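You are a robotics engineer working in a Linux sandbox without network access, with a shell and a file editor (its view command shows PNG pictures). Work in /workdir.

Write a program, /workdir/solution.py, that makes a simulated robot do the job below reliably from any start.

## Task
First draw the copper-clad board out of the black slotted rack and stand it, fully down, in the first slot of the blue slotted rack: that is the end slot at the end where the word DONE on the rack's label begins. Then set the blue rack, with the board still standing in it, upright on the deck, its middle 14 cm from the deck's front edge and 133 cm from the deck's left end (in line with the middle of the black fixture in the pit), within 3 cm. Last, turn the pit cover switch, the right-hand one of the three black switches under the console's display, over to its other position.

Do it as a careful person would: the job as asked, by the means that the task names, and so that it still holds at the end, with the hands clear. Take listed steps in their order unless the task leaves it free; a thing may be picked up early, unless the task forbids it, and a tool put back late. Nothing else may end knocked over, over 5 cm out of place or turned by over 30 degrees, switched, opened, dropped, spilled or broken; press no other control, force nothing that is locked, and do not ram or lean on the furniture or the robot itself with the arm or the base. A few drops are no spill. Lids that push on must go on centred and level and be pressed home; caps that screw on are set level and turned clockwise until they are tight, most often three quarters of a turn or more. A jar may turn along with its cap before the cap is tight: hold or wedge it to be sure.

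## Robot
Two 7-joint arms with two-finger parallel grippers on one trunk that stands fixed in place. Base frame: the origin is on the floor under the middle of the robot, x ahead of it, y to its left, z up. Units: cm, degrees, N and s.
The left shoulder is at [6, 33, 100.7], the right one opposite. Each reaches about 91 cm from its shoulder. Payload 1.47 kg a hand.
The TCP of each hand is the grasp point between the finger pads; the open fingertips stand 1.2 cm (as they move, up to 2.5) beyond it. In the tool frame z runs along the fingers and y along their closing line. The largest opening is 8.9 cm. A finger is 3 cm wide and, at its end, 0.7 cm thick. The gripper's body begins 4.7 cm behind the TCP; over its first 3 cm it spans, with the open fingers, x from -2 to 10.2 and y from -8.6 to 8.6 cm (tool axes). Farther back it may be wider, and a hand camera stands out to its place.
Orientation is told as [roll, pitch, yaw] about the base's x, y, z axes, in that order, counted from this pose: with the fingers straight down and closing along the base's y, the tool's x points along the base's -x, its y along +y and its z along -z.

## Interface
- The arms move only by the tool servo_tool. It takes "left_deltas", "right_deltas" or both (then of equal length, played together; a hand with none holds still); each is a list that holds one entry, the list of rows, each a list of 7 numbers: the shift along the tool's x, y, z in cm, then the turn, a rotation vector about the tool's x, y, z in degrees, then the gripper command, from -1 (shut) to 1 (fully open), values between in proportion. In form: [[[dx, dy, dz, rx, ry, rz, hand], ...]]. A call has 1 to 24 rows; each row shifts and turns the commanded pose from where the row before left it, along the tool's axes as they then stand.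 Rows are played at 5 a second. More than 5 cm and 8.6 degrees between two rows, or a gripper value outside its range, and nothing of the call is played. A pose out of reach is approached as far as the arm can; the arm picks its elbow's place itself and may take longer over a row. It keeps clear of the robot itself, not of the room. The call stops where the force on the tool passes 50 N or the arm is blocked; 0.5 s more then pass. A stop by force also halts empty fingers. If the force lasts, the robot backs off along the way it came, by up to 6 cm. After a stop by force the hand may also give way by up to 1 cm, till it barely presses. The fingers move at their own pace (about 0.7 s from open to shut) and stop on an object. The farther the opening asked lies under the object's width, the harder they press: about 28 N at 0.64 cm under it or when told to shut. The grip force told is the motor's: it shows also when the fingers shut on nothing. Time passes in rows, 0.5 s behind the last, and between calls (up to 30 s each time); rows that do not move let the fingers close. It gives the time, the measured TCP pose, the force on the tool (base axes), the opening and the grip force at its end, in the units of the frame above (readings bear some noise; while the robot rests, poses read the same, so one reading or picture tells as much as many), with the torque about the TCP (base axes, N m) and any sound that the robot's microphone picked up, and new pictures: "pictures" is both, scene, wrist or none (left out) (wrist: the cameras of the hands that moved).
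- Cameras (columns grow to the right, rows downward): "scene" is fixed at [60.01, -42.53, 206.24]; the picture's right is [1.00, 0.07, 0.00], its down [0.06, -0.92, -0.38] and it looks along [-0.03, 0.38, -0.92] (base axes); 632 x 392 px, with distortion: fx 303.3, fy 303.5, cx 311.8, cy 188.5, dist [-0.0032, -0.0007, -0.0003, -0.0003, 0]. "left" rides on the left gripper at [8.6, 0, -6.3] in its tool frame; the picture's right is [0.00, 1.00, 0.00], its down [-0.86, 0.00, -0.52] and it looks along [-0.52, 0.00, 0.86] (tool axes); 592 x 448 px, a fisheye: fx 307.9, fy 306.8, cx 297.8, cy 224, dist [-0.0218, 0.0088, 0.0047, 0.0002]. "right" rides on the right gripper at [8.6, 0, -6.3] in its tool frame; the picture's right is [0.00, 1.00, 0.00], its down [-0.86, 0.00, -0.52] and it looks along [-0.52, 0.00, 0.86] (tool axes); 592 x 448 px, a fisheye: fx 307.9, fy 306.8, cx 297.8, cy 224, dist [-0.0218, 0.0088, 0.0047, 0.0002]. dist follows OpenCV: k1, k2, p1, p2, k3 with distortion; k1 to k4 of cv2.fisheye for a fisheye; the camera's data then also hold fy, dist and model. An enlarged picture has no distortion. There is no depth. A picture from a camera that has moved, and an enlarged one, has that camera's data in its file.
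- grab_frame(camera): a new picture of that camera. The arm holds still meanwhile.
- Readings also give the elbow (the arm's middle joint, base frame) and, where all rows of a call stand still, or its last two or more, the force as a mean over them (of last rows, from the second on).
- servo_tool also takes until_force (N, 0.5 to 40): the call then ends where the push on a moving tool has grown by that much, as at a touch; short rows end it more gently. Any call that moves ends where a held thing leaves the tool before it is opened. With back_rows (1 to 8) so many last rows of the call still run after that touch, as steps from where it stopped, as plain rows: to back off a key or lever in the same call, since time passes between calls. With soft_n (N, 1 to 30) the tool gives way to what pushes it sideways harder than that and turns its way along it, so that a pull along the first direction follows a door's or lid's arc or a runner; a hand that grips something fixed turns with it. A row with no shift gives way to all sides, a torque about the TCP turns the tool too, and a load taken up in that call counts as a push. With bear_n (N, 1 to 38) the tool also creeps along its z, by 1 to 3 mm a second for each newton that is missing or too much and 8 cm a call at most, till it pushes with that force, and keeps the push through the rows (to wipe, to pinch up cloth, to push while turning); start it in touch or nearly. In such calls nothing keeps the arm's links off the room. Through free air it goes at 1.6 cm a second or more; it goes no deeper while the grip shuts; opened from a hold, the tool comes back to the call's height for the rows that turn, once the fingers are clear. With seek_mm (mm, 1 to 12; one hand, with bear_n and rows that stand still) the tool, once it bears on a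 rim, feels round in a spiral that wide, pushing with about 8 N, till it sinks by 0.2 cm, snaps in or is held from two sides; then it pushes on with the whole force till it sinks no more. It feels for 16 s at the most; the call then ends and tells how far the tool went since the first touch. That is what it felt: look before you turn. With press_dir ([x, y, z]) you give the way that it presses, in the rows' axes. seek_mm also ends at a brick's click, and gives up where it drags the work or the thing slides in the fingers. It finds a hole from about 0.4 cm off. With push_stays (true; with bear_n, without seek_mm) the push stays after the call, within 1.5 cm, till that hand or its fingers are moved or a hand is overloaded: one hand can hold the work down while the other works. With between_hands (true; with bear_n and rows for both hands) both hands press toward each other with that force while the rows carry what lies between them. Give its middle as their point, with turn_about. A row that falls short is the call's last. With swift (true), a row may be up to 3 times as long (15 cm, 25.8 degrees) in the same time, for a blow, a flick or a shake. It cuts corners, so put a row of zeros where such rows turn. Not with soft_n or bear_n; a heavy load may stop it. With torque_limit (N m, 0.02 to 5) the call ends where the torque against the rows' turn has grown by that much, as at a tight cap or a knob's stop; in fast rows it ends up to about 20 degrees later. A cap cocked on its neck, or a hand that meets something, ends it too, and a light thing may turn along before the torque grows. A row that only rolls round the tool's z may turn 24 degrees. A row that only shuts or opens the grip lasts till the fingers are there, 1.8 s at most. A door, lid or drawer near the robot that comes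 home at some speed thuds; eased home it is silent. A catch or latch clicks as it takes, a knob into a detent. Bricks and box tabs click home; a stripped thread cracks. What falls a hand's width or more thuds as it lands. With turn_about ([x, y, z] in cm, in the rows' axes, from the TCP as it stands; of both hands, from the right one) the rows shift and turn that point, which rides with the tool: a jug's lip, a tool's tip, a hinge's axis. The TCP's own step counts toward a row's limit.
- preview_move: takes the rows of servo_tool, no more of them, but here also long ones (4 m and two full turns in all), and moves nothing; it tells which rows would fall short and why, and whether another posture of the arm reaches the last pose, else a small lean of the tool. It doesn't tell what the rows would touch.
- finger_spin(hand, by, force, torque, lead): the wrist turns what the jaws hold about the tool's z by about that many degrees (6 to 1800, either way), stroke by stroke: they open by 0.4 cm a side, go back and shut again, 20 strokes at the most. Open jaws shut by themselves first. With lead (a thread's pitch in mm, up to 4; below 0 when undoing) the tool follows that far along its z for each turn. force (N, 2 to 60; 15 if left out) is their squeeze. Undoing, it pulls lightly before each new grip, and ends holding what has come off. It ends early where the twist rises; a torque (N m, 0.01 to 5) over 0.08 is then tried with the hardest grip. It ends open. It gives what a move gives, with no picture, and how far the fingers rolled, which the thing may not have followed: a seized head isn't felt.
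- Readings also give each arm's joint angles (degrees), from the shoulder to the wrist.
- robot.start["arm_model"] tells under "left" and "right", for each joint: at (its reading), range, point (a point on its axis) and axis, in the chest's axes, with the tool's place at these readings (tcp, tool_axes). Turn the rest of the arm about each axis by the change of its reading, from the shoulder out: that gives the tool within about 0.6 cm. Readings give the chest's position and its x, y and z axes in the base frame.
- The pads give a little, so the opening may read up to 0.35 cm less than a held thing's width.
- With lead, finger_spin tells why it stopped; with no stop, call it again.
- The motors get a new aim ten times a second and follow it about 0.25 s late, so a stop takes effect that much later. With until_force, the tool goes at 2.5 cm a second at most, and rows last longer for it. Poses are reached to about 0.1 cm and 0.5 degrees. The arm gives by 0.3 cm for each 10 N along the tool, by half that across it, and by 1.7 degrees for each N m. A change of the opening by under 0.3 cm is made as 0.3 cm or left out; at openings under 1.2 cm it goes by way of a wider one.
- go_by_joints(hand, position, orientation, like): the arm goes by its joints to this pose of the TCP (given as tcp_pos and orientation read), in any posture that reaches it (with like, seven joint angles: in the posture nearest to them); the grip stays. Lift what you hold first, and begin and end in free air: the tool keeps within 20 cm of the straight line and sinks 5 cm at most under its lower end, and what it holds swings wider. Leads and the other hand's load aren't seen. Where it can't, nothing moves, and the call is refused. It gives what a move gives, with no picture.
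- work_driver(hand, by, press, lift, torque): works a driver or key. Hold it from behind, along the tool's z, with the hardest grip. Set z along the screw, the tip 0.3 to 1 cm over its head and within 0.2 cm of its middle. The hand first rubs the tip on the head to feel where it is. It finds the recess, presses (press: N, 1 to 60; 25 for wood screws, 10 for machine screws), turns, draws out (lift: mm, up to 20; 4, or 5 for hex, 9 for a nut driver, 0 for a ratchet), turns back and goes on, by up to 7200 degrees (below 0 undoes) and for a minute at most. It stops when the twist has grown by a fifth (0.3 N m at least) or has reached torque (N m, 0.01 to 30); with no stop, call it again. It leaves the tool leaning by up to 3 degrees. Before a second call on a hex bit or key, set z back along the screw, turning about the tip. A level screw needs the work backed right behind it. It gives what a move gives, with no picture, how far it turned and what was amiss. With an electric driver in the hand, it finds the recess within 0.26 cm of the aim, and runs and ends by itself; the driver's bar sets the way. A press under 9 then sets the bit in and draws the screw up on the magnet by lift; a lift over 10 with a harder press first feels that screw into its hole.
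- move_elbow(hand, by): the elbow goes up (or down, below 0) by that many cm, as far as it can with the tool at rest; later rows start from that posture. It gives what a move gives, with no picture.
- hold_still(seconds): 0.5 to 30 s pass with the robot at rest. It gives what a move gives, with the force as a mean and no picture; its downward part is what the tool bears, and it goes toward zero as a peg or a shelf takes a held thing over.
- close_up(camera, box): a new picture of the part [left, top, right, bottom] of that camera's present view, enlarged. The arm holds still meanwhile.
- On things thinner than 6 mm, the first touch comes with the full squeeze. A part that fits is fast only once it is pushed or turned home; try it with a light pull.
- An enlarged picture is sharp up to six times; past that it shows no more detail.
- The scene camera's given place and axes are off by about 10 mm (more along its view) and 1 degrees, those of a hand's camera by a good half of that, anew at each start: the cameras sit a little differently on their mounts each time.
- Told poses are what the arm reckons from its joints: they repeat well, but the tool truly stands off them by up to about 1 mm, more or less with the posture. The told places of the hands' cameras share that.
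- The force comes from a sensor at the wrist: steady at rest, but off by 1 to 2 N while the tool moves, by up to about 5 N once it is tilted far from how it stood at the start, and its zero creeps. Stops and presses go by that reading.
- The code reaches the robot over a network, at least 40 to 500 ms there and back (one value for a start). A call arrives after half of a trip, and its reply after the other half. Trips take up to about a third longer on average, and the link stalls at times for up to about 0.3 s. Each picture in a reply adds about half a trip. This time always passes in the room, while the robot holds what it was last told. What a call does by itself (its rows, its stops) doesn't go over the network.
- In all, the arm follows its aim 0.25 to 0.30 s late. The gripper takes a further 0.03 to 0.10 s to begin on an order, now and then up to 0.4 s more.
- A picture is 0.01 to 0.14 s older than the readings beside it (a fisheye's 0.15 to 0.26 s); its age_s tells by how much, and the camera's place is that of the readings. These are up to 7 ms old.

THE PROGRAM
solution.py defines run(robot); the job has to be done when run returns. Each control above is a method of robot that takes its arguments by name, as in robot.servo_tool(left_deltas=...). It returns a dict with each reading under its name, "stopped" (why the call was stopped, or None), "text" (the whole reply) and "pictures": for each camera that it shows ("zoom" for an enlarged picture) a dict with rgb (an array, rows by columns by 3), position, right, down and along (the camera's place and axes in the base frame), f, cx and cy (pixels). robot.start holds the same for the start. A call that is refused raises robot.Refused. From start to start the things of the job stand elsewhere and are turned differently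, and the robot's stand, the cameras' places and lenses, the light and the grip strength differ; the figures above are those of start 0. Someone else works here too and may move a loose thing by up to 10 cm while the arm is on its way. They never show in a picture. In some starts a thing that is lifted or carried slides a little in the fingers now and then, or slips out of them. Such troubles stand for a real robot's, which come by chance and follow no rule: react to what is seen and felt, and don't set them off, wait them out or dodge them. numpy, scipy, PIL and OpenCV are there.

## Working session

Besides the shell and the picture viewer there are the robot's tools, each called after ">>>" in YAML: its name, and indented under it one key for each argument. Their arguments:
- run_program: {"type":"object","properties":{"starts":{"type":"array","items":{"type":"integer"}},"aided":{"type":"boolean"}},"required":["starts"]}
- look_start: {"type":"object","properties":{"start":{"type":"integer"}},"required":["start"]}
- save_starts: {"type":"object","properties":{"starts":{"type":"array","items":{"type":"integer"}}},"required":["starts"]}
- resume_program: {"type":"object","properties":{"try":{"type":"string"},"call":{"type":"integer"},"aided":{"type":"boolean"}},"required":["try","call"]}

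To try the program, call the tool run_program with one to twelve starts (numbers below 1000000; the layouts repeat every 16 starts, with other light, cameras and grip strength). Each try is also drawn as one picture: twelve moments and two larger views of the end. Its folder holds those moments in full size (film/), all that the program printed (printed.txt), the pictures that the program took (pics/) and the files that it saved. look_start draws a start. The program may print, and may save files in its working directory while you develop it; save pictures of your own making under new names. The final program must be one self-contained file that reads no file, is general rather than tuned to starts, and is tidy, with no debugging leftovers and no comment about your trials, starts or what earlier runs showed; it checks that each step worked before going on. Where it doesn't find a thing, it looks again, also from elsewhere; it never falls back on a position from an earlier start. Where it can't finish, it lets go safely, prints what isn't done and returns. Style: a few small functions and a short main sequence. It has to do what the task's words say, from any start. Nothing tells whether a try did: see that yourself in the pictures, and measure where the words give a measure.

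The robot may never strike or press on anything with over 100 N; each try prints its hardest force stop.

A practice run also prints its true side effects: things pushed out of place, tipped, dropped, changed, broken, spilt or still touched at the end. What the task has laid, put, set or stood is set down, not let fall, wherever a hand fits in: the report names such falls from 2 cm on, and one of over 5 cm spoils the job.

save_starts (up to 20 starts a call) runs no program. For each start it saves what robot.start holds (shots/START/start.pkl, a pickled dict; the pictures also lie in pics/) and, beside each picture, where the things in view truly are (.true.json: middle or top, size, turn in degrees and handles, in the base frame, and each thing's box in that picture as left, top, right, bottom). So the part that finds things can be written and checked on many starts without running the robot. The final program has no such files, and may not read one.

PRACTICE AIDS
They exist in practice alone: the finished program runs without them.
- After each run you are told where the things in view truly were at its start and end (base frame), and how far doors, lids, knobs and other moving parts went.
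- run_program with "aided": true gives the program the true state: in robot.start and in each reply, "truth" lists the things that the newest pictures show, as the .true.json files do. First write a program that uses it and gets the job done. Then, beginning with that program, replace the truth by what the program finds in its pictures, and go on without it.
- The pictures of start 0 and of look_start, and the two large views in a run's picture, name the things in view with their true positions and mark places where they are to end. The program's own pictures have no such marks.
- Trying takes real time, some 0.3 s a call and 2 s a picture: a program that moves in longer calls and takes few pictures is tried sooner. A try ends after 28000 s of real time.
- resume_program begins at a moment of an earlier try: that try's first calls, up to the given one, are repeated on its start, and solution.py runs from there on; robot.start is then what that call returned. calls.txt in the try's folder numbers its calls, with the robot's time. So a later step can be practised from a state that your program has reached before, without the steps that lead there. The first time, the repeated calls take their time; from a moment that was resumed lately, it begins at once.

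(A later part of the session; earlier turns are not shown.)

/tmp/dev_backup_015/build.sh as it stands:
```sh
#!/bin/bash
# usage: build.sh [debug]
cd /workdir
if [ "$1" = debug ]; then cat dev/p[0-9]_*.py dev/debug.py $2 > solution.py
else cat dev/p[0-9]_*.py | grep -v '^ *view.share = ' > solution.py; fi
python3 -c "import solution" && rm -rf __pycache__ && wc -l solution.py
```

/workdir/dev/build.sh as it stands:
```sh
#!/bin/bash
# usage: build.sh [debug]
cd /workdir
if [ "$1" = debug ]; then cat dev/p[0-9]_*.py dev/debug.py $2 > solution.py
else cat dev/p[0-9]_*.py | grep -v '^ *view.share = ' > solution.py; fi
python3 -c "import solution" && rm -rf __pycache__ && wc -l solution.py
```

>>> run_program:
  starts: [31422,88351,140768,206913,333346,420019,517780,605445,731910,802555,913304,999997]

```text
start 31422: the program ran to its end; ended at 228 s after 110 calls; force stops 0; side effects: none; picture: runs/019_start31422/film.png
truly, at the start (base frame, cm): copper-clad board middle [60.0, 23.6, 93.7], turned -90.0 degrees; first slot of the done rack top [54.3, -9.7, 86.7], turned -90.0 degrees; done rack middle [54.3, -17.2, 89.0], turned -90.0 degrees; front deck top [50.0, -30.0, 86.0], turned -90.0 degrees; first cover switch middle [85.7, 5.0, 105.0], turned to 0.0 degrees (shut 0.0, open 60.0); first supply cupboard latch middle [39.3, -5.0, 79.1], turned to 0.0 degrees (shut 0.0, open 90.0)
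truly, at the end (base frame, cm): copper-clad board middle [50.1, -25.8, 93.7], turned -90.0 degrees; first slot of the done rack top [50.2, -26.0, 86.7], turned -90.0 degrees; done rack middle [50.1, -33.5, 89.0], turned -90.0 degrees; front deck top [50.0, -30.0, 86.0], turned -90.0 degrees; first cover switch middle [85.7, 5.0, 105.0], turned to 59.9 degrees (shut 0.0, open 60.0); first stop button middle [85.0, 4.5, 95.2], slid to 0.0 (shut 0.0, open 0.5); first vacuum switch middle [85.7, 15.0, 105.0], turned to 0.0 degrees (shut 0.0, open 60.0); first reset button middle [86.2, 11.0, 95.2], slid to -0.0 (shut 0.0, open 0.4); first start button middle [86.2, 17.0, 95.2], slid to -0.0 (shut 0.0, open 0.4); waiting rack middle [60.0, 16.0, 89.0], turned -90.0 degrees; first pattern switch middle [85.7, 25.0, 105.0], turned to 0.0 degrees (shut 0.0, open 60.0); first mains switch middle [85.7, 25.0, 95.2], turned to 90.0 degrees (shut 0.0, open 90.0); first pit shutter middle [77.0, -29.6, 85.7], slid to 19.98 (shut 20.0, open 0.0); first hood door middle [90.0, -32.6, 105.5], turned to 0.0 degrees (shut 0.0, open 110.0); first chuck fixture middle [77.2, -33.3, 77.8], slid to 0.0 (shut 0.0, open 32.3)
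truly, parts that move: first cover switch turns from 0 (shut) to 60 (open) degrees: 0 at the start, 0 to 59.9 on the way, 59.9 at the end; first supply cupboard latch turns from 0 (shut) to 90 (open) degrees: 0 at the start, 0 to 0 on the way, 0 at the end; first filter cupboard latch turns from 0 (shut) to 90 (open) degrees: 0 at the start, 0 to 0 on the way, 0 at the end; first stop button slides from 0 (shut) to 5 (open) mm: 0 at the start, 0 to 0 on the way, 0 at the end; first chuck fixture slides from 0 (shut) to 323 (open) mm: 0 at the start, 0 to 0 on the way, 0 at the end; first hood door turns from 0 (shut) to 110 (open) degrees: 0 at the start, 0 to 0 on the way, 0 at the end; first reset button slides from 0 (shut) to 4 (open) mm: -0 at the start, -0 to -0 on the way, -0 at the end; first vacuum switch turns from 0 (shut) to 60 (open) degrees: 0 at the start, 0 to 0 on the way, 0 at the end
The job is done.

start 88351: the program ran to its end; ended at 332 s after 155 calls; force stops 0; side effects: none; picture: runs/019_start88351/film.png
truly, at the start (base frame, cm): copper-clad board middle [60.0, 18.6, 93.7], turned -90.0 degrees; first slot of the done rack top [56.7, -6.4, 86.7], turned -90.0 degrees; done rack middle [56.7, -13.9, 89.0], turned -90.0 degrees; front deck top [50.0, -35.0, 86.0], turned -90.0 degrees; first cover switch middle [85.7, 0.0, 105.0], turned to 0.0 degrees (shut 0.0, open 60.0); first supply cupboard latch middle [39.3, -10.0, 79.1], turned to 0.0 degrees (shut 0.0, open 90.0)
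truly, at the end (base frame, cm): copper-clad board middle [50.9, -30.5, 93.7], turned 90.0 degrees; first slot of the done rack top [50.6, -30.4, 86.7], turned -90.0 degrees; done rack middle [50.6, -37.9, 89.0], turned -90.0 degrees; front deck top [50.0, -35.0, 86.0], turned -90.0 degrees; first cover switch middle [85.7, 0.0, 105.0], turned to 60.0 degrees (shut 0.0, open 60.0); first stop button middle [85.0, -0.5, 95.2], slid to 0.0 (shut 0.0, open 0.5); first vacuum switch middle [85.7, 10.0, 105.0], turned to 0.0 degrees (shut 0.0, open 60.0); first reset button middle [86.2, 6.0, 95.2], slid to -0.0 (shut 0.0, open 0.4); first start button middle [86.2, 12.0, 95.2], slid to -0.0 (shut 0.0, open 0.4); waiting rack middle [60.0, 11.0, 89.0], turned -90.0 degrees; first pattern switch middle [85.7, 20.0, 105.0], turned to 0.0 degrees (shut 0.0, open 60.0); first mains switch middle [85.7, 20.0, 95.2], turned to 90.0 degrees (shut 0.0, open 90.0); first pit shutter middle [77.0, -34.6, 85.7], slid to 19.98 (shut 20.0, open 0.0); first hood door middle [90.0, -37.6, 105.5], turned to 0.0 degrees (shut 0.0, open 110.0); first chuck fixture middle [77.2, -38.3, 77.8], slid to 0.0 (shut 0.0, open 32.3)
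truly, parts that move: first cover switch turns from 0 (shut) to 60 (open) degrees: 0 at the start, 0 to 60 on the way, 60 at the end; first supply cupboard latch turns from 0 (shut) to 90 (open) degrees: 0 at the start, 0 to 0 on the way, 0 at the end; first filter cupboard latch turns from 0 (shut) to 90 (open) degrees: 0 at the start, 0 to 0 on the way, 0 at the end; first stop button slides from 0 (shut) to 5 (open) mm: 0 at the start, 0 to 0 on the way, 0 at the end; first vacuum switch turns from 0 (shut) to 60 (open) degrees: 0 at the start, 0 to 0 on the way, 0 at the end; first reset button slides from 0 (shut) to 4 (open) mm: -0 at the start, -0 to -0 on the way, -0 at the end; first start button slides from 0 (shut) to 4 (open) mm: -0 at the start, -0 to -0 on the way, -0 at the end; first pattern switch turns from 0 (shut) to 60 (open) degrees: 0 at the start, 0 to 0 on the way, 0 at the end
The job is done.

start 140768: the program ran to its end; ended at 224 s after 110 calls; force stops 0; side effects: none; picture: runs/019_start140768/film.png
truly, at the start (base frame, cm): copper-clad board middle [65.0, 23.6, 93.7], turned -90.0 degrees; first slot of the done rack top [60.5, 0.2, 86.7], turned -90.0 degrees; done rack middle [60.5, -7.3, 89.0], turned -90.0 degrees; front deck top [55.0, -30.0, 86.0], turned -90.0 degrees; first cover switch middle [90.7, 5.0, 105.0], turned to 0.0 degrees (shut 0.0, open 60.0); first supply cupboard latch middle [44.3, -5.0, 79.1], turned to 0.0 degrees (shut 0.0, open 90.0)
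truly, at the end (base frame, cm): copper-clad board middle [55.4, -25.8, 93.7], turned 90.0 degrees; first slot of the done rack top [55.3, -25.7, 86.7], turned -90.0 degrees; done rack middle [55.2, -33.2, 89.0], turned -90.0 degrees; front deck top [55.0, -30.0, 86.0], turned -90.0 degrees; first cover switch middle [90.7, 5.0, 105.0], turned to 60.0 degrees (shut 0.0, open 60.0); first stop button middle [90.0, 4.5, 95.2], slid to 0.0 (shut 0.0, open 0.5); first vacuum switch middle [90.7, 15.0, 105.0], turned to 0.0 degrees (shut 0.0, open 60.0); first reset button middle [91.2, 11.0, 95.2], slid to -0.0 (shut 0.0, open 0.4); first start button middle [91.2, 17.0, 95.2], slid to -0.0 (shut 0.0, open 0.4); waiting rack middle [65.0, 16.0, 89.0], turned -90.0 degrees; first pattern switch middle [90.7, 25.0, 105.0], turned to 0.0 degrees (shut 0.0, open 60.0); first mains switch middle [90.7, 25.0, 95.2], turned to 90.0 degrees (shut 0.0, open 90.0); first pit shutter middle [82.0, -29.6, 85.7], slid to 19.98 (shut 20.0, open 0.0); first hood door middle [95.0, -32.6, 105.5], turned to 0.0 degrees (shut 0.0, open 110.0)
truly, parts that move: first cover switch turns from 0 (shut) to 60 (open) degrees: 0 at the start, 0 to 60 on the way, 60 at the end; first supply cupboard latch turns from 0 (shut) to 90 (open) degrees: 0 at the start, 0 to 0 on the way, 0 at the end; first filter cupboard latch turns from 0 (shut) to 90 (open) degrees: 0 at the start, 0 to 0 on the way, 0 at the end; first stop button slides from 0 (shut) to 5 (open) mm: 0 at the start, 0 to 0 on the way, 0 at the end; first vacuum switch turns from 0 (shut) to 60 (open) degrees: 0 at the start, 0 to 0 on the way, 0 at the end; first reset button slides from 0 (shut) to 4 (open) mm: -0 at the start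, -0 to -0 on the way, -0 at the end; first start button slides from 0 (shut) to 4 (open) mm: -0 at the start, -0 to -0 on the way, -0 at the end; first pattern switch turns from 0 (shut) to 60 (open) degrees: 0 at the start, 0 to 0 on the way, 0 at the end
The job is done.

start 206913: the program ran to its end; ended at 211 s after 107 calls; force stops 0; side effects: none; picture: runs/019_start206913/film.png
truly, at the start (base frame, cm): copper-clad board middle [60.0, 23.6, 93.7], turned -90.0 degrees; first slot of the done rack top [56.2, -3.9, 86.7], turned -90.0 degrees; done rack middle [56.2, -11.4, 89.0], turned -90.0 degrees; front deck top [50.0, -30.0, 86.0], turned -90.0 degrees; first cover switch middle [85.7, 5.0, 105.0], turned to 0.0 degrees (shut 0.0, open 60.0)
truly, at the end (base frame, cm): copper-clad board middle [50.0, -25.8, 93.7], turned -90.0 degrees; first slot of the done rack top [49.9, -26.0, 86.7], turned -90.0 degrees; done rack middle [49.9, -33.5, 89.0], turned -90.0 degrees; front deck top [50.0, -30.0, 86.0], turned -90.0 degrees; first cover switch middle [85.7, 5.0, 105.0], turned to 60.0 degrees (shut 0.0, open 60.0); first stop button middle [85.0, 4.5, 95.2], slid to 0.0 (shut 0.0, open 0.5); first vacuum switch middle [85.7, 15.0, 105.0], turned to 0.0 degrees (shut 0.0, open 60.0); first reset button middle [86.2, 11.0, 95.2], slid to -0.0 (shut 0.0, open 0.4); first start button middle [86.2, 17.0, 95.2], slid to -0.0 (shut 0.0, open 0.4); waiting rack middle [60.0, 15.8, 89.0], turned -90.0 degrees; first pattern switch middle [85.7, 25.0, 105.0], turned to 0.0 degrees (shut 0.0, open 60.0); first mains switch middle [85.7, 25.0, 95.2], turned to 90.0 degrees (shut 0.0, open 90.0); first pit shutter middle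 [77.0, -29.6, 85.7], slid to 19.98 (shut 20.0, open 0.0); first hood door middle [90.0, -32.6, 105.5], turned to 0.0 degrees (shut 0.0, open 110.0)
truly, parts that move: first cover switch turns from 0 (shut) to 60 (open) degrees: 0 at the start, 0 to 60 on the way, 60 at the end; first filter cupboard latch turns from 0 (shut) to 90 (open) degrees: 0 at the start, 0 to 0 on the way, 0 at the end; first supply cupboard latch turns from 0 (shut) to 90 (open) degrees: 0 at the start, 0 to 0 on the way, 0 at the end; first stop button slides from 0 (shut) to 5 (open) mm: 0 at the start, 0 to 0 on the way, 0 at the end; first vacuum switch turns from 0 (shut) to 60 (open) degrees: 0 at the start, 0 to 0 on the way, 0 at the end; first reset button slides from 0 (shut) to 4 (open) mm: -0 at the start, -0 to -0 on the way, -0 at the end; first chuck fixture slides from 0 (shut) to 323 (open) mm: 0 at the start, 0 to 0 on the way, 0 at the end; first start button slides from 0 (shut) to 4 (open) mm: -0 at the start, -0 to -0 on the way, -0 at the end
The job is done.

start 333346: the program ran to its end; ended at 240 s after 111 calls; force stops 0; side effects: none; picture: runs/019_start333346/film.png
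truly, at the start (base frame, cm): copper-clad board middle [60.0, 23.6, 93.7], turned -90.0 degrees; first slot of the done rack top [57.6, -2.7, 86.7], turned -90.0 degrees; done rack middle [57.6, -10.2, 89.0], turned -90.0 degrees; front deck top [50.0, -30.0, 86.0], turned -90.0 degrees; first cover switch middle [85.7, 5.0, 105.0], turned to 0.0 degrees (shut 0.0, open 60.0); waiting rack middle [60.0, 16.0, 89.0], turned -90.0 degrees
truly, at the end (base frame, cm): copper-clad board middle [50.4, -25.6, 93.7], turned -90.0 degrees; first slot of the done rack top [50.4, -25.7, 86.7], turned -90.0 degrees; done rack middle [50.4, -33.2, 89.0], turned -90.0 degrees; front deck top [50.0, -30.0, 86.0], turned -90.0 degrees; first cover switch middle [85.7, 5.0, 105.0], turned to 60.0 degrees (shut 0.0, open 60.0); first stop button middle [85.0, 4.5, 95.2], slid to 0.0 (shut 0.0, open 0.5); first vacuum switch middle [85.7, 15.0, 105.0], turned to 0.0 degrees (shut 0.0, open 60.0); first reset button middle [86.2, 11.0, 95.2], slid to -0.0 (shut 0.0, open 0.4); first start button middle [86.2, 17.0, 95.2], slid to -0.0 (shut 0.0, open 0.4); waiting rack middle [60.0, 16.0, 89.0], turned -90.0 degrees; first pattern switch middle [85.7, 25.0, 105.0], turned to 0.0 degrees (shut 0.0, open 60.0); first mains switch middle [85.7, 25.0, 95.2], turned to 90.0 degrees (shut 0.0, open 90.0); first pit shutter middle [77.0, -29.6, 85.7], slid to 19.98 (shut 20.0, open 0.0); first hood door middle [90.0, -32.6, 105.5], turned to 0.0 degrees (shut 0.0, open 110.0); first chuck fixture middle [77.2, -33.3, 77.8], slid to 0.0 (shut 0.0, open 32.3)
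truly, parts that move: first cover switch turns from 0 (shut) to 60 (open) degrees: 0 at the start, 0 to 60 on the way, 60 at the end; first filter cupboard latch turns from 0 (shut) to 90 (open) degrees: 0 at the start, 0 to 0 on the way, 0 at the end; first supply cupboard latch turns from 0 (shut) to 90 (open) degrees: 0 at the start, 0 to 0 on the way, 0 at the end; first stop button slides from 0 (shut) to 5 (open) mm: 0 at the start, 0 to 0 on the way, 0 at the end; first vacuum switch turns from 0 (shut) to 60 (open) degrees: 0 at the start, 0 to 0 on the way, 0 at the end; first reset button slides from 0 (shut) to 4 (open) mm: -0 at the start, -0 to -0 on the way, -0 at the end; first start button slides from 0 (shut) to 4 (open) mm: -0 at the start, -0 to -0 on the way, -0 at the end; first pattern switch turns from 0 (shut) to 60 (open) degrees: 0 at the start, 0 to 0 on the way, 0 at the end
The job is done.

start 420019: the program ran to its end; ended at 224 s after 110 calls; force stops 0; side effects: none; picture: runs/019_start420019/film.png
truly, at the start (base frame, cm): copper-clad board middle [60.0, 23.6, 93.7], turned -90.0 degrees; first slot of the done rack top [58.4, 1.2, 86.7], turned -90.0 degrees; done rack middle [58.4, -6.3, 89.0], turned -90.0 degrees; front deck top [50.0, -30.0, 86.0], turned -90.0 degrees; first cover switch middle [85.7, 5.0, 105.0], turned to 0.0 degrees (shut 0.0, open 60.0); waiting rack middle [60.0, 16.0, 89.0], turned -90.0 degrees; first supply cupboard latch middle [39.3, -5.0, 79.1], turned to 0.0 degrees (shut 0.0, open 90.0)
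truly, at the end (base frame, cm): copper-clad board middle [50.2, -26.0, 93.7], turned 90.0 degrees; first slot of the done rack top [50.2, -25.8, 86.7], turned -90.0 degrees; done rack middle [50.2, -33.3, 89.0], turned -90.0 degrees; front deck top [50.0, -30.0, 86.0], turned -90.0 degrees; first cover switch middle [85.7, 5.0, 105.0], turned to 60.0 degrees (shut 0.0, open 60.0); first stop button middle [85.0, 4.5, 95.2], slid to 0.0 (shut 0.0, open 0.5); first vacuum switch middle [85.7, 15.0, 105.0], turned to 0.0 degrees (shut 0.0, open 60.0); first reset button middle [86.2, 11.0, 95.2], slid to -0.0 (shut 0.0, open 0.4); first start button middle [86.2, 17.0, 95.2], slid to -0.0 (shut 0.0, open 0.4); waiting rack middle [60.0, 16.0, 89.0], turned -90.0 degrees; first pattern switch middle [85.7, 25.0, 105.0], turned to 0.0 degrees (shut 0.0, open 60.0); first mains switch middle [85.7, 25.0, 95.2], turned to 90.0 degrees (shut 0.0, open 90.0); first filter cupboard latch middle [39.3, -40.5, 79.1], turned to 0.0 degrees (shut 0.0, open 90.0); first pit shutter middle [77.0, -29.6, 85.7], slid to 19.98 (shut 20.0, open 0.0); first hood door middle [90.0, -32.6, 105.5], turned to 0.0 degrees (shut 0.0, open 110.0); first chuck fixture middle [77.2, -33.3, 77.8], slid to 0.0 (shut 0.0, open 32.3)
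truly, parts that move: first cover switch turns from 0 (shut) to 60 (open) degrees: 0 at the start, 0 to 60 on the way, 60 at the end; first supply cupboard latch turns from 0 (shut) to 90 (open) degrees: 0 at the start, 0 to 0 on the way, 0 at the end; first filter cupboard latch turns from 0 (shut) to 90 (open) degrees: 0 at the start, 0 to 0 on the way, 0 at the end; first stop button slides from 0 (shut) to 5 (open) mm: 0 at the start, 0 to 0 on the way, 0 at the end; first vacuum switch turns from 0 (shut) to 60 (open) degrees: 0 at the start, 0 to 0 on the way, 0 at the end; first reset button slides from 0 (shut) to 4 (open) mm: -0 at the start, -0 to -0 on the way, -0 at the end; first start button slides from 0 (shut) to 4 (open) mm: -0 at the start, -0 to -0 on the way, -0 at the end; first pattern switch turns from 0 (shut) to 60 (open) degrees: 0 at the start, 0 to 0 on the way, 0 at the end
The job is done.

start 517780: the program ran to its end; ended at 218 s after 109 calls; force stops 0; side effects: none; picture: runs/019_start517780/film.png
truly, at the start (base frame, cm): copper-clad board middle [60.0, 18.6, 93.7], turned -90.0 degrees; first slot of the done rack top [55.2, -5.7, 86.7], turned -90.0 degrees; done rack middle [55.2, -13.2, 89.0], turned -90.0 degrees; front deck top [50.0, -35.0, 86.0], turned -90.0 degrees; first cover switch middle [85.7, 0.0, 105.0], turned to 0.0 degrees (shut 0.0, open 60.0); first supply cupboard latch middle [39.3, -10.0, 79.1], turned to 0.0 degrees (shut 0.0, open 90.0)
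truly, at the end (base frame, cm): copper-clad board middle [50.5, -30.2, 93.7], turned -90.0 degrees; first slot of the done rack top [50.4, -30.2, 86.7], turned -90.0 degrees; done rack middle [50.4, -37.7, 89.0], turned -90.0 degrees; front deck top [50.0, -35.0, 86.0], turned -90.0 degrees; first cover switch middle [85.7, 0.0, 105.0], turned to 60.0 degrees (shut 0.0, open 60.0); first stop button middle [85.0, -0.5, 95.2], slid to 0.0 (shut 0.0, open 0.5); first vacuum switch middle [85.7, 10.0, 105.0], turned to 0.0 degrees (shut 0.0, open 60.0); first reset button middle [86.2, 6.0, 95.2], slid to -0.0 (shut 0.0, open 0.4); first start button middle [86.2, 12.0, 95.2], slid to -0.0 (shut 0.0, open 0.4); waiting rack middle [60.0, 11.0, 89.0], turned -90.0 degrees; first pattern switch middle [85.7, 20.0, 105.0], turned to 0.0 degrees (shut 0.0, open 60.0); first mains switch middle [85.7, 20.0, 95.2], turned to 90.0 degrees (shut 0.0, open 90.0); first pit shutter middle [77.0, -34.6, 85.7], slid to 19.98 (shut 20.0, open 0.0); first hood door middle [90.1, -37.6, 105.5], turned to 0.0 degrees (shut 0.0, open 110.0); first chuck fixture middle [77.2, -38.3, 77.8], slid to 0.0 (shut 0.0, open 32.3)
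truly, parts that move: first cover switch turns from 0 (shut) to 60 (open) degrees: 0 at the start, 0 to 60 on the way, 60 at the end; first supply cupboard latch turns from 0 (shut) to 90 (open) degrees: 0 at the start, 0 to 0 on the way, 0 at the end; first filter cupboard latch turns from 0 (shut) to 90 (open) degrees: 0 at the start, 0 to 0 on the way, 0 at the end; first stop button slides from 0 (shut) to 5 (open) mm: 0 at the start, 0 to 0 on the way, 0 at the end; first vacuum switch turns from 0 (shut) to 60 (open) degrees: 0 at the start, 0 to 0 on the way, 0 at the end; first reset button slides from 0 (shut) to 4 (open) mm: -0 at the start, -0 to -0 on the way, -0 at the end; first start button slides from 0 (shut) to 4 (open) mm: -0 at the start, -0 to -0 on the way, -0 at the end; first pattern switch turns from 0 (shut) to 60 (open) degrees: 0 at the start, 0 to 0 on the way, 0 at the end
The job is done.

start 605445: the program ran to its end; ended at 232 s after 109 calls; force stops 0; side effects: none; picture: runs/019_start605445/film.png
truly, at the start (base frame, cm): copper-clad board middle [55.0, 23.6, 93.7], turned -90.0 degrees; first slot of the done rack top [53.4, 1.1, 86.7], turned -90.0 degrees; done rack middle [53.4, -6.4, 89.0], turned -90.0 degrees; front deck top [45.0, -30.0, 86.0], turned -90.0 degrees; first cover switch middle [80.7, 5.0, 105.0], turned to 0.0 degrees (shut 0.0, open 60.0); waiting rack middle [55.0, 16.0, 89.0], turned -90.0 degrees
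truly, at the end (base frame, cm): copper-clad board middle [52.9, 1.2, 95.3], turned -172.0 degrees; first slot of the done rack top [53.4, 1.1, 86.7], turned -90.0 degrees; done rack middle [53.4, -6.4, 89.0], turned -90.0 degrees; front deck top [45.0, -30.0, 86.0], turned -90.0 degrees; first cover switch middle [80.7, 5.0, 105.0], turned to 0.0 degrees (shut 0.0, open 60.0); waiting rack middle [55.0, 16.0, 89.0], turned -90.0 degrees; first stop button middle [80.0, 4.5, 95.2], slid to 0.0 (shut 0.0, open 0.5); first vacuum switch middle [80.7, 15.0, 105.0], turned to 0.0 degrees (shut 0.0, open 60.0); first hood door middle [85.0, -32.6, 105.5], turned to 0.0 degrees (shut 0.0, open 110.0); first reset button middle [81.2, 11.0, 95.2], slid to -0.0 (shut 0.0, open 0.4); first start button middle [81.2, 17.0, 95.2], slid to -0.0 (shut 0.0, open 0.4); first pattern switch middle [80.7, 25.0, 105.0], turned to 0.0 degrees (shut 0.0, open 60.0); first mains switch middle [80.7, 25.0, 95.2], turned to 90.0 degrees (shut 0.0, open 90.0); first chuck fixture middle [72.2, -33.3, 77.8], slid to 0.0 (shut 0.0, open 32.3)
truly, parts that move: first cover switch turns from 0 (shut) to 60 (open) degrees: 0 at the start, 0 to 0 on the way, 0 at the end; first filter cupboard latch turns from 0 (shut) to 90 (open) degrees: 0 at the start, 0 to 0 on the way, 0 at the end; first vacuum switch turns from 0 (shut) to 60 (open) degrees: 0 at the start, 0 to 0 on the way, 0 at the end; first pattern switch turns from 0 (shut) to 60 (open) degrees: 0 at the start, 0 to 0 on the way, 0 at the end; first stop button slides from 0 (shut) to 5 (open) mm: 0 at the start, 0 to 0 on the way, 0 at the end; first supply cupboard latch turns from 0 (shut) to 90 (open) degrees: 0 at the start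, 0 to 0 on the way, 0 at the end; first reset button slides from 0 (shut) to 4 (open) mm: -0 at the start, -0 to -0 on the way, -0 at the end; first start button slides from 0 (shut) to 4 (open) mm: -0 at the start, -0 to -0 on the way, -0 at the end
Not done: stand the board in the blue rack, place the blue rack, turn the pit cover switch (the board does not go into the slot).

start 731910: the program ran to its end; ended at 209 s after 109 calls; force stops 0; side effects: none; picture: runs/019_start731910/film.png
truly, at the start (base frame, cm): copper-clad board middle [60.0, 23.6, 93.7], turned -90.0 degrees; first slot of the done rack top [57.1, -1.5, 86.7], turned -90.0 degrees; done rack middle [57.1, -9.0, 89.0], turned -90.0 degrees; front deck top [50.0, -30.0, 86.0], turned -90.0 degrees; first cover switch middle [85.7, 5.0, 105.0], turned to 0.0 degrees (shut 0.0, open 60.0)
truly, at the end (base frame, cm): copper-clad board middle [50.6, -25.7, 93.7], turned 90.0 degrees; first slot of the done rack top [50.5, -25.5, 86.7], turned -90.0 degrees; done rack middle [50.5, -33.0, 89.0], turned -90.0 degrees; front deck top [50.0, -30.0, 86.0], turned -90.0 degrees; first cover switch middle [85.7, 5.0, 105.0], turned to 60.0 degrees (shut 0.0, open 60.0); first stop button middle [85.0, 4.5, 95.2], slid to 0.0 (shut 0.0, open 0.5); first vacuum switch middle [85.7, 15.0, 105.0], turned to 0.0 degrees (shut 0.0, open 60.0); first reset button middle [86.2, 11.0, 95.2], slid to -0.0 (shut 0.0, open 0.4); first start button middle [86.2, 17.0, 95.2], slid to -0.0 (shut 0.0, open 0.4); waiting rack middle [60.0, 16.0, 89.0], turned -90.0 degrees; first pattern switch middle [85.7, 25.0, 105.0], turned to 0.0 degrees (shut 0.0, open 60.0); first mains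 switch middle [85.7, 25.0, 95.2], turned to 90.0 degrees (shut 0.0, open 90.0); first pit shutter middle [77.0, -29.6, 85.7], slid to 19.98 (shut 20.0, open 0.0); first hood door middle [90.0, -32.6, 105.5], turned to 0.0 degrees (shut 0.0, open 110.0); first chuck fixture middle [77.2, -33.3, 77.8], slid to 0.0 (shut 0.0, open 32.3)
truly, parts that move: first cover switch turns from 0 (shut) to 60 (open) degrees: 0 at the start, 0 to 60 on the way, 60 at the end; first filter cupboard latch turns from 0 (shut) to 90 (open) degrees: 0 at the start, 0 to 0 on the way, 0 at the end; first supply cupboard latch turns from 0 (shut) to 90 (open) degrees: 0 at the start, 0 to 0 on the way, 0 at the end; first stop button slides from 0 (shut) to 5 (open) mm: 0 at the start, 0 to 0 on the way, 0 at the end; first vacuum switch turns from 0 (shut) to 60 (open) degrees: 0 at the start, 0 to 0 on the way, 0 at the end; first reset button slides from 0 (shut) to 4 (open) mm: -0 at the start, -0 to -0 on the way, -0 at the end; first start button slides from 0 (shut) to 4 (open) mm: -0 at the start, -0 to -0 on the way, -0 at the end; first pattern switch turns from 0 (shut) to 60 (open) degrees: 0 at the start, 0 to 0 on the way, 0 at the end
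The job is done.

start 802555: the program ran to its end; ended at 209 s after 105 calls; force stops 0; side effects: none; picture: runs/019_start802555/film.png
truly, at the start (base frame, cm): copper-clad board middle [55.0, 18.6, 93.7], turned -90.0 degrees; first slot of the done rack top [52.7, -12.1, 86.7], turned -90.0 degrees; done rack middle [52.7, -19.6, 89.0], turned -90.0 degrees; front deck top [45.0, -35.0, 86.0], turned -90.0 degrees; first cover switch middle [80.7, 0.0, 105.0], turned to 0.0 degrees (shut 0.0, open 60.0); waiting rack middle [55.0, 11.0, 89.0], turned -90.0 degrees
truly, at the end (base frame, cm): copper-clad board middle [45.5, -31.0, 93.7], turned 90.0 degrees; first slot of the done rack top [45.5, -30.8, 86.7], turned -90.0 degrees; done rack middle [45.5, -38.3, 89.0], turned -90.0 degrees; front deck top [45.0, -35.0, 86.0], turned -90.0 degrees; first cover switch middle [80.7, 0.0, 105.0], turned to 60.0 degrees (shut 0.0, open 60.0); first stop button middle [80.0, -0.5, 95.2], slid to 0.0 (shut 0.0, open 0.5); first vacuum switch middle [80.7, 10.0, 105.0], turned to 0.0 degrees (shut 0.0, open 60.0); first reset button middle [81.2, 6.0, 95.2], slid to -0.0 (shut 0.0, open 0.4); first start button middle [81.2, 12.0, 95.2], slid to -0.0 (shut 0.0, open 0.4); waiting rack middle [55.0, 11.0, 89.0], turned -90.0 degrees; first pattern switch middle [80.7, 20.0, 105.0], turned to 0.0 degrees (shut 0.0, open 60.0); first mains switch middle [80.7, 20.0, 95.2], turned to 90.0 degrees (shut 0.0, open 90.0); first pit shutter middle [72.0, -34.6, 85.7], slid to 19.98 (shut 20.0, open 0.0); first hood door middle [85.1, -37.6, 105.5], turned to 0.0 degrees (shut 0.0, open 110.0); first chuck fixture middle [72.2, -38.3, 77.8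], slid to 0.0 (shut 0.0, open 32.3)
truly, parts that move: first cover switch turns from 0 (shut) to 60 (open) degrees: 0 at the start, 0 to 60 on the way, 60 at the end; first filter cupboard latch turns from 0 (shut) to 90 (open) degrees: 0 at the start, 0 to 0 on the way, 0 at the end; first pattern switch turns from 0 (shut) to 60 (open) degrees: 0 at the start, 0 to 0 on the way, 0 at the end; first vacuum switch turns from 0 (shut) to 60 (open) degrees: 0 at the start, 0 to 0 on the way, 0 at the end; first supply cupboard latch turns from 0 (shut) to 90 (open) degrees: 0 at the start, 0 to 0 on the way, 0 at the end; first stop button slides from 0 (shut) to 5 (open) mm: 0 at the start, 0 to 0 on the way, 0 at the end; first reset button slides from 0 (shut) to 4 (open) mm: -0 at the start, -0 to -0 on the way, -0 at the end; first chuck fixture slides from 0 (shut) to 323 (open) mm: 0 at the start, 0 to 0 on the way, 0 at the end
The job is done.

start 913304: the program ran to its end; ended at 242 s after 109 calls; force stops 0; side effects: none; picture: runs/019_start913304/film.png
truly, at the start (base frame, cm): copper-clad board middle [55.0, 18.6, 93.7], turned -90.0 degrees; first slot of the done rack top [51.3, -3.0, 86.7], turned -90.0 degrees; done rack middle [51.3, -10.5, 89.0], turned -90.0 degrees; front deck top [45.0, -35.0, 86.0], turned -90.0 degrees; first cover switch middle [80.7, 0.0, 105.0], turned to 0.0 degrees (shut 0.0, open 60.0); first supply cupboard latch middle [34.3, -10.0, 79.1], turned to 0.0 degrees (shut 0.0, open 90.0)
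truly, at the end (base frame, cm): copper-clad board middle [45.4, -30.5, 93.7], turned 90.0 degrees; first slot of the done rack top [45.4, -30.4, 86.7], turned -90.0 degrees; done rack middle [45.4, -37.9, 89.0], turned -90.0 degrees; front deck top [45.0, -35.0, 86.0], turned -90.0 degrees; first cover switch middle [80.7, 0.0, 105.0], turned to 60.0 degrees (shut 0.0, open 60.0); first stop button middle [80.0, -0.5, 95.2], slid to 0.0 (shut 0.0, open 0.5); first vacuum switch middle [80.7, 10.0, 105.0], turned to 0.0 degrees (shut 0.0, open 60.0); first reset button middle [81.2, 6.0, 95.2], slid to -0.0 (shut 0.0, open 0.4); first start button middle [81.2, 12.0, 95.2], slid to -0.0 (shut 0.0, open 0.4); waiting rack middle [55.0, 11.0, 89.0], turned -90.0 degrees; first pattern switch middle [80.7, 20.0, 105.0], turned to 0.0 degrees (shut 0.0, open 60.0); first mains switch middle [80.7, 20.0, 95.2], turned to 90.0 degrees (shut 0.0, open 90.0); first pit shutter middle [72.0, -34.6, 85.7], slid to 19.98 (shut 20.0, open 0.0); first hood door middle [85.0, -37.6, 105.5], turned to 0.0 degrees (shut 0.0, open 110.0); first chuck fixture middle [72.2, -38.3, 77.8], slid to 0.0 (shut 0.0, open 32.3)
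truly, parts that move: first cover switch turns from 0 (shut) to 60 (open) degrees: 0 at the start, 0 to 60 on the way, 60 at the end; first supply cupboard latch turns from 0 (shut) to 90 (open) degrees: 0 at the start, 0 to 0 on the way, 0 at the end; first filter cupboard latch turns from 0 (shut) to 90 (open) degrees: 0 at the start, 0 to 0 on the way, 0 at the end; first pattern switch turns from 0 (shut) to 60 (open) degrees: 0 at the start, 0 to 0 on the way, 0 at the end; first vacuum switch turns from 0 (shut) to 60 (open) degrees: 0 at the start, 0 to 0 on the way, 0 at the end; first stop button slides from 0 (shut) to 5 (open) mm: 0 at the start, 0 to 0 on the way, 0 at the end; first reset button slides from 0 (shut) to 4 (open) mm: -0 at the start, -0 to -0 on the way, -0 at the end; first start button slides from 0 (shut) to 4 (open) mm: -0 at the start, -0 to -0 on the way, -0 at the end
The job is done.

start 999997: the program ran to its end; ended at 267 s after 123 calls; force stops 0; side effects: none; picture: runs/019_start999997/film.png
truly, at the start (base frame, cm): copper-clad board middle [60.0, 23.6, 93.7], turned -90.0 degrees; first slot of the done rack top [55.7, 1.8, 86.7], turned -90.0 degrees; done rack middle [55.7, -5.7, 89.0], turned -90.0 degrees; front deck top [50.0, -30.0, 86.0], turned -90.0 degrees; first cover switch middle [85.7, 5.0, 105.0], turned to 0.0 degrees (shut 0.0, open 60.0); first supply cupboard latch middle [39.3, -5.0, 79.1], turned to 0.0 degrees (shut 0.0, open 90.0); waiting rack middle [60.0, 16.0, 89.0], turned -90.0 degrees
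truly, at the end (base frame, cm): copper-clad board middle [50.8, -25.7, 93.7], turned -90.0 degrees; first slot of the done rack top [50.7, -25.8, 86.7], turned -90.0 degrees; done rack middle [50.7, -33.3, 89.0], turned -90.0 degrees; front deck top [50.0, -30.0, 86.0], turned -90.0 degrees; first cover switch middle [85.7, 5.0, 105.0], turned to 60.0 degrees (shut 0.0, open 60.0); first stop button middle [85.0, 4.5, 95.2], slid to 0.0 (shut 0.0, open 0.5); first vacuum switch middle [85.7, 15.0, 105.0], turned to 0.0 degrees (shut 0.0, open 60.0); first reset button middle [86.2, 11.0, 95.2], slid to -0.0 (shut 0.0, open 0.4); first start button middle [86.2, 17.0, 95.2], slid to -0.0 (shut 0.0, open 0.4); waiting rack middle [60.0, 16.0, 89.0], turned -90.0 degrees; first pattern switch middle [85.7, 25.0, 105.0], turned to 0.0 degrees (shut 0.0, open 60.0); first mains switch middle [85.7, 25.0, 95.2], turned to 90.0 degrees (shut 0.0, open 90.0); first pit shutter middle [77.0, -29.6, 85.7], slid to 19.98 (shut 20.0, open 0.0); first hood door middle [90.1, -32.6, 105.5], turned to 0.0 degrees (shut 0.0, open 110.0); first chuck fixture middle [77.2, -33.3, 77.8], slid to 0.0 (shut 0.0, open 32.3)
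truly, parts that move: first cover switch turns from 0 (shut) to 60 (open) degrees: 0 at the start, 0 to 60 on the way, 60 at the end; first supply cupboard latch turns from 0 (shut) to 90 (open) degrees: 0 at the start, 0 to 0 on the way, 0 at the end; first filter cupboard latch turns from 0 (shut) to 90 (open) degrees: 0 at the start, 0 to 0 on the way, 0 at the end; first stop button slides from 0 (shut) to 5 (open) mm: 0 at the start, 0 to 0 on the way, 0 at the end; first vacuum switch turns from 0 (shut) to 60 (open) degrees: 0 at the start, 0 to 0 on the way, 0 at the end; first reset button slides from 0 (shut) to 4 (open) mm: -0 at the start, -0 to -0 on the way, -0 at the end; first start button slides from 0 (shut) to 4 (open) mm: -0 at the start, -0 to -0 on the way, -0 at the end; first pattern switch turns from 0 (shut) to 60 (open) degrees: 0 at the start, 0 to 0 on the way, 0 at the end
The job is done.
```

View /workdir/runs/019_start605445/film.png

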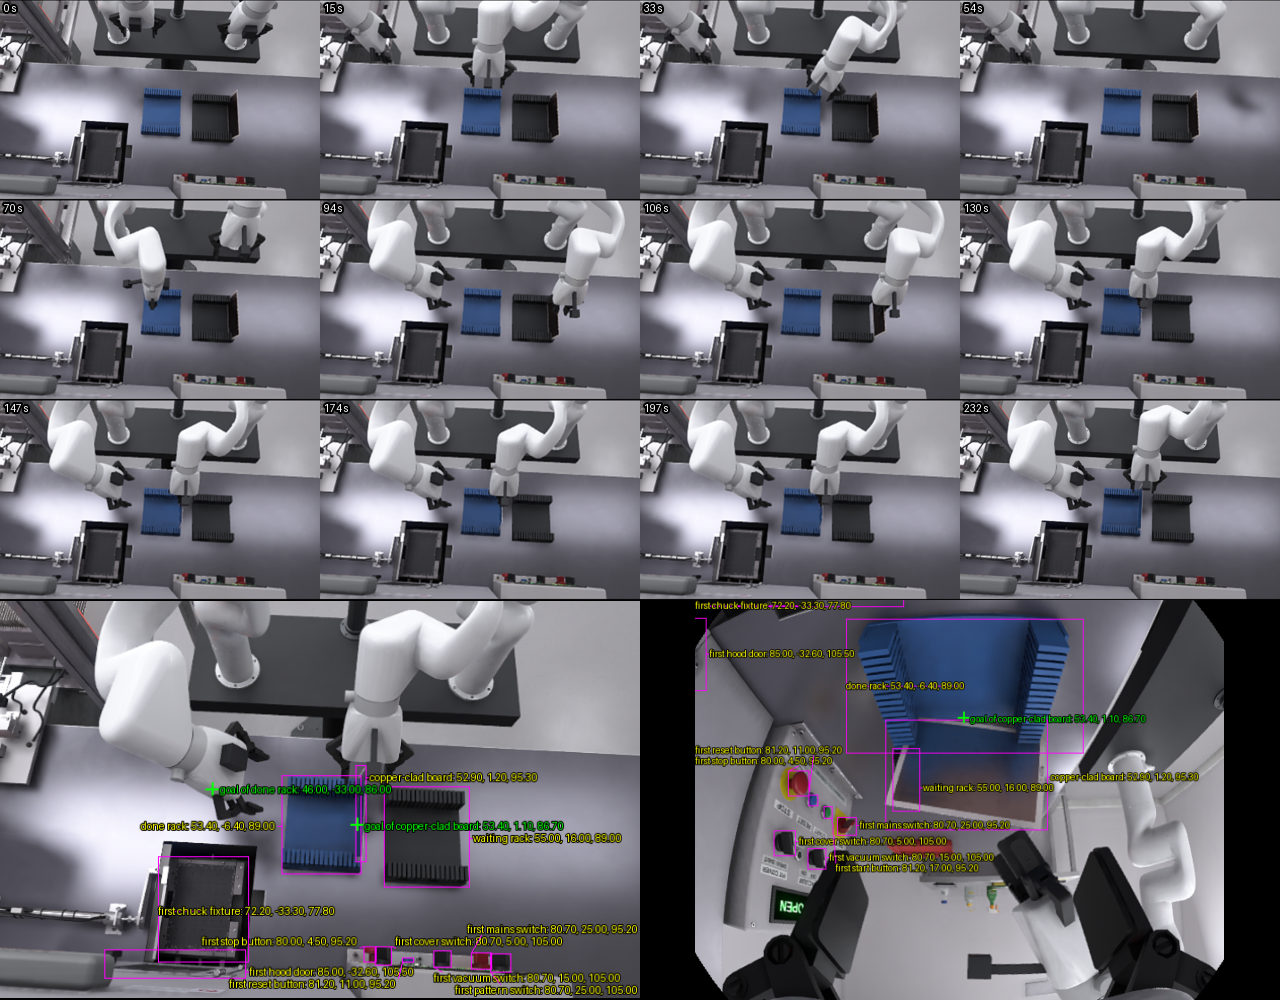

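```bash
cd /workdir/runs/019_start605445 && sed -n '34,200p' calls.txt | awk '{printf "%s:%s%s ", $1,$2,($4=="grab_frame"?"G":"")}'; echo; ls pics | grep png | tr '\n' ' '; cd ../019_start88351; echo;  sed -n '34,200p' calls.txt | awk '{printf "%s:%s%s ", $1,$2,($4=="grab_frame"?"G":"")}'
```

```text
34:79.0 35:79.4G 36:83.2 37:86.3 38:86.7G 39:90.4 40:90.7G 41:94.3 42:98.8 43:100.5 44:104.3 45:105.8 46:106.2G 47:112.3 48:117.8 49:118.2G 50:121.8 51:122.1G 52:125.1 53:126.6 54:130.3 55:132.2 56:132.6G 57:136.1 58:136.5G 59:139.6 60:141.1 61:141.4G 62:143.4 63:143.7G 64:147.2 65:147.6G 66:150.4 67:154.1 68:156.1 69:156.5G 70:160.0 71:160.3G 72:163.4 73:164.9 74:165.2G 75:167.1 76:167.4G 77:171.0 78:171.3G 79:174.1 80:175.7 81:179.4 82:181.5 83:181.8G 84:185.4 85:185.8G 86:188.9 87:190.4 88:190.7G 89:192.8 90:193.1G 91:196.6 92:196.9G 93:199.0 94:199.3G 95:202.9 96:203.2G 97:205.6 98:205.9G 99:209.3 100:209.6G 101:212.4 102:216.1 103:218.2 104:218.5G 105:222.0 106:222.3G 107:225.2 108:227.1 109:231.6 
000_left.png 000_right.png 000_scene.png 004_scene.png 005_zoom.png 008_left.png 010_left.png 013_left.png 015_left.png 018_left.png 020_left.png 023_left.png 027_left.png 031_left.png 035_right.png 037_right.png 040_right.png 042_right.png 045_right.png 049_left.png 051_left.png 060_right.png 064_left.png 067_right.png 073_left.png 075_right.png 079_right.png 081_left.png 084_right.png 089_left.png 091_right.png 095_right.png 097_left.png 099_right.png 105_left.png 108_right.png 111_right.png 113_left.png 116_right.png 118_left.png 120_right.png 122_left.png 125_right.png 129_left.png 132_right.png 
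34:78.3 35:81.5 36:81.9G 37:85.7 38:86.0G 39:89.6 40:94.0 41:95.7 42:99.6 43:101.1 44:101.5G 45:107.6 46:113.3 47:115.2 48:115.5G 49:119.3 50:119.7G 51:122.5 52:123.9 53:125.4 54:126.8 55:128.3 56:130.4 57:132.1 58:133.5 59:135.0 60:136.4 61:137.9 62:139.3 63:143.0 64:147.8 65:148.2G 66:151.8 67:152.1G 68:154.3 69:156.2 70:159.1 71:160.5 72:162.0 73:162.4G 74:165.2 75:165.5G 76:169.0 77:174.6 78:176.6 79:178.2 80:180.2 81:184.1 82:189.7 83:191.2 84:192.9 85:194.6 86:197.1 87:198.9 88:199.2G 89:202.9 90:208.5 91:210.3 92:212.0 93:214.1 94:215.6 95:217.6 96:219.0 97:220.5 98:223.0 99:224.9 100:225.2G 101:228.9 102:234.6 103:236.4 104:238.1 105:240.2 106:241.6 107:245.8 108:247.4 109:249.2 110:251.7 111:253.5 112:253.8G 113:257.3 114:263.0 115:264.9 116:267.1 117:269.1 118:270.6 119:272.7 120:275.4 121:277.1 122:279.5 123:281.6 124:281.8G 125:286.0 126:287.4 127:287.8G 128:291.1 129:291.4G 130:294.2 131:294.6G 132:297.7 133:298.0G 134:298.5 135:300.8 136:301.1G 137:301.6 138:304.1 139:307.7 140:309.2 141:310.6 142:312.2 143:313.6 144:315.1 145:316.6 146:318.0 147:322.5 148:323.9 149:326.2 150:328.4 151:328.7G 152:329.2 153:331.4 154:331.7G 155:332.2 
```

```bash
cd /workdir && dev/build.sh debug
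```

```text
1025 solution.py
```

>>> run_program:
  starts: [605445,88351]
  aided: true

```text
start 605445: the program ran to its end; ended at 247 s after 112 calls; force stops 0; side effects: none; picture: runs/020_start605445/film.png
truly, at the start (base frame, cm): copper-clad board middle [55.0, 23.6, 93.7], turned -90.0 degrees; first slot of the done rack top [53.4, 1.1, 86.7], turned -90.0 degrees; done rack middle [53.4, -6.4, 89.0], turned -90.0 degrees; front deck top [45.0, -30.0, 86.0], turned -90.0 degrees; first cover switch middle [80.7, 5.0, 105.0], turned to 0.0 degrees (shut 0.0, open 60.0); waiting rack middle [55.0, 16.0, 89.0], turned -90.0 degrees
truly, at the end (base frame, cm): copper-clad board middle [45.1, -26.2, 93.7], turned 90.0 degrees; first slot of the done rack top [45.3, -26.0, 86.7], turned -90.0 degrees; done rack middle [45.3, -33.5, 89.0], turned -90.0 degrees; front deck top [45.0, -30.0, 86.0], turned -90.0 degrees; first cover switch middle [80.7, 5.0, 105.0], turned to 60.0 degrees (shut 0.0, open 60.0); first stop button middle [80.0, 4.5, 95.2], slid to 0.0 (shut 0.0, open 0.5); first vacuum switch middle [80.7, 15.0, 105.0], turned to 0.0 degrees (shut 0.0, open 60.0); first reset button middle [81.2, 11.0, 95.2], slid to -0.0 (shut 0.0, open 0.4); first start button middle [81.2, 17.0, 95.2], slid to -0.0 (shut 0.0, open 0.4); waiting rack middle [55.0, 16.0, 89.0], turned -90.0 degrees; first pattern switch middle [80.7, 25.0, 105.0], turned to 0.0 degrees (shut 0.0, open 60.0); first mains switch middle [80.7, 25.0, 95.2], turned to 90.0 degrees (shut 0.0, open 90.0); first pit shutter middle [72.0, -29.6, 85.7], slid to 19.98 (shut 20.0, open 0.0); first hood door middle [85.0, -32.6, 105.5], turned to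 0.0 degrees (shut 0.0, open 110.0); first chuck fixture middle [72.2, -33.3, 77.8], slid to 0.0 (shut 0.0, open 32.3)
truly, parts that move: first cover switch turns from 0 (shut) to 60 (open) degrees: 0 at the start, 0 to 60 on the way, 60 at the end; first filter cupboard latch turns from 0 (shut) to 90 (open) degrees: 0 at the start, 0 to 0 on the way, 0 at the end; first vacuum switch turns from 0 (shut) to 60 (open) degrees: 0 at the start, 0 to 0 on the way, 0 at the end; first pattern switch turns from 0 (shut) to 60 (open) degrees: 0 at the start, 0 to 0 on the way, 0 at the end; first stop button slides from 0 (shut) to 5 (open) mm: 0 at the start, 0 to 0 on the way, 0 at the end; first supply cupboard latch turns from 0 (shut) to 90 (open) degrees: 0 at the start, 0 to 0 on the way, 0 at the end; first reset button slides from 0 (shut) to 4 (open) mm: -0 at the start, -0 to -0 on the way, -0 at the end; first start button slides from 0 (shut) to 4 (open) mm: -0 at the start, -0 to -0 on the way, -0 at the end
The job is done.
{'n': 112, 'solve_mount': 2, 'take_board': 1, 'line_up': 1, 'draw_up': 1, 'carry_rack': 1, 'read_switch': 2} 37

start 88351: the program ran to its end; ended at 238 s after 110 calls; force stops 0; side effects: none; picture: runs/020_start88351/film.png
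truly, at the start (base frame, cm): copper-clad board middle [60.0, 18.6, 93.7], turned -90.0 degrees; first slot of the done rack top [56.7, -6.4, 86.7], turned -90.0 degrees; done rack middle [56.7, -13.9, 89.0], turned -90.0 degrees; front deck top [50.0, -35.0, 86.0], turned -90.0 degrees; first cover switch middle [85.7, 0.0, 105.0], turned to 0.0 degrees (shut 0.0, open 60.0); first supply cupboard latch middle [39.3, -10.0, 79.1], turned to 0.0 degrees (shut 0.0, open 90.0)
truly, at the end (base frame, cm): copper-clad board middle [50.4, -30.3, 93.7], turned -90.0 degrees; first slot of the done rack top [50.4, -30.4, 86.7], turned -90.0 degrees; done rack middle [50.4, -37.9, 89.0], turned -90.0 degrees; front deck top [50.0, -35.0, 86.0], turned -90.0 degrees; first cover switch middle [85.7, 0.0, 105.0], turned to 60.0 degrees (shut 0.0, open 60.0); first stop button middle [85.0, -0.5, 95.2], slid to 0.0 (shut 0.0, open 0.5); first vacuum switch middle [85.7, 10.0, 105.0], turned to 0.0 degrees (shut 0.0, open 60.0); first reset button middle [86.2, 6.0, 95.2], slid to -0.0 (shut 0.0, open 0.4); first start button middle [86.2, 12.0, 95.2], slid to -0.0 (shut 0.0, open 0.4); waiting rack middle [60.0, 11.0, 89.0], turned -90.0 degrees; first pattern switch middle [85.7, 20.0, 105.0], turned to 0.0 degrees (shut 0.0, open 60.0); first mains switch middle [85.7, 20.0, 95.2], turned to 90.0 degrees (shut 0.0, open 90.0); first pit shutter middle [77.0, -34.6, 85.7], slid to 19.98 (shut 20.0, open 0.0); first hood door middle [90.0, -37.6, 105.5], turned to 0.0 degrees (shut 0.0, open 110.0); first chuck fixture middle [77.2, -38.3, 77.8], slid to 0.0 (shut 0.0, open 32.3)
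truly, parts that move: first cover switch turns from 0 (shut) to 60 (open) degrees: 0 at the start, 0 to 60 on the way, 60 at the end; first supply cupboard latch turns from 0 (shut) to 90 (open) degrees: 0 at the start, 0 to 0 on the way, 0 at the end; first filter cupboard latch turns from 0 (shut) to 90 (open) degrees: 0 at the start, 0 to 0 on the way, 0 at the end; first stop button slides from 0 (shut) to 5 (open) mm: 0 at the start, 0 to 0 on the way, 0 at the end; first vacuum switch turns from 0 (shut) to 60 (open) degrees: 0 at the start, 0 to 0 on the way, 0 at the end; first reset button slides from 0 (shut) to 4 (open) mm: -0 at the start, -0 to -0 on the way, -0 at the end; first start button slides from 0 (shut) to 4 (open) mm: -0 at the start, -0 to -0 on the way, -0 at the end; first pattern switch turns from 0 (shut) to 60 (open) degrees: 0 at the start, 0 to 0 on the way, 0 at the end
The job is done.
{'n': 110, 'solve_mount': 2, 'take_board': 1, 'line_up': 1, 'draw_up': 1, 'carry_rack': 1, 'read_switch': 2} 36
```

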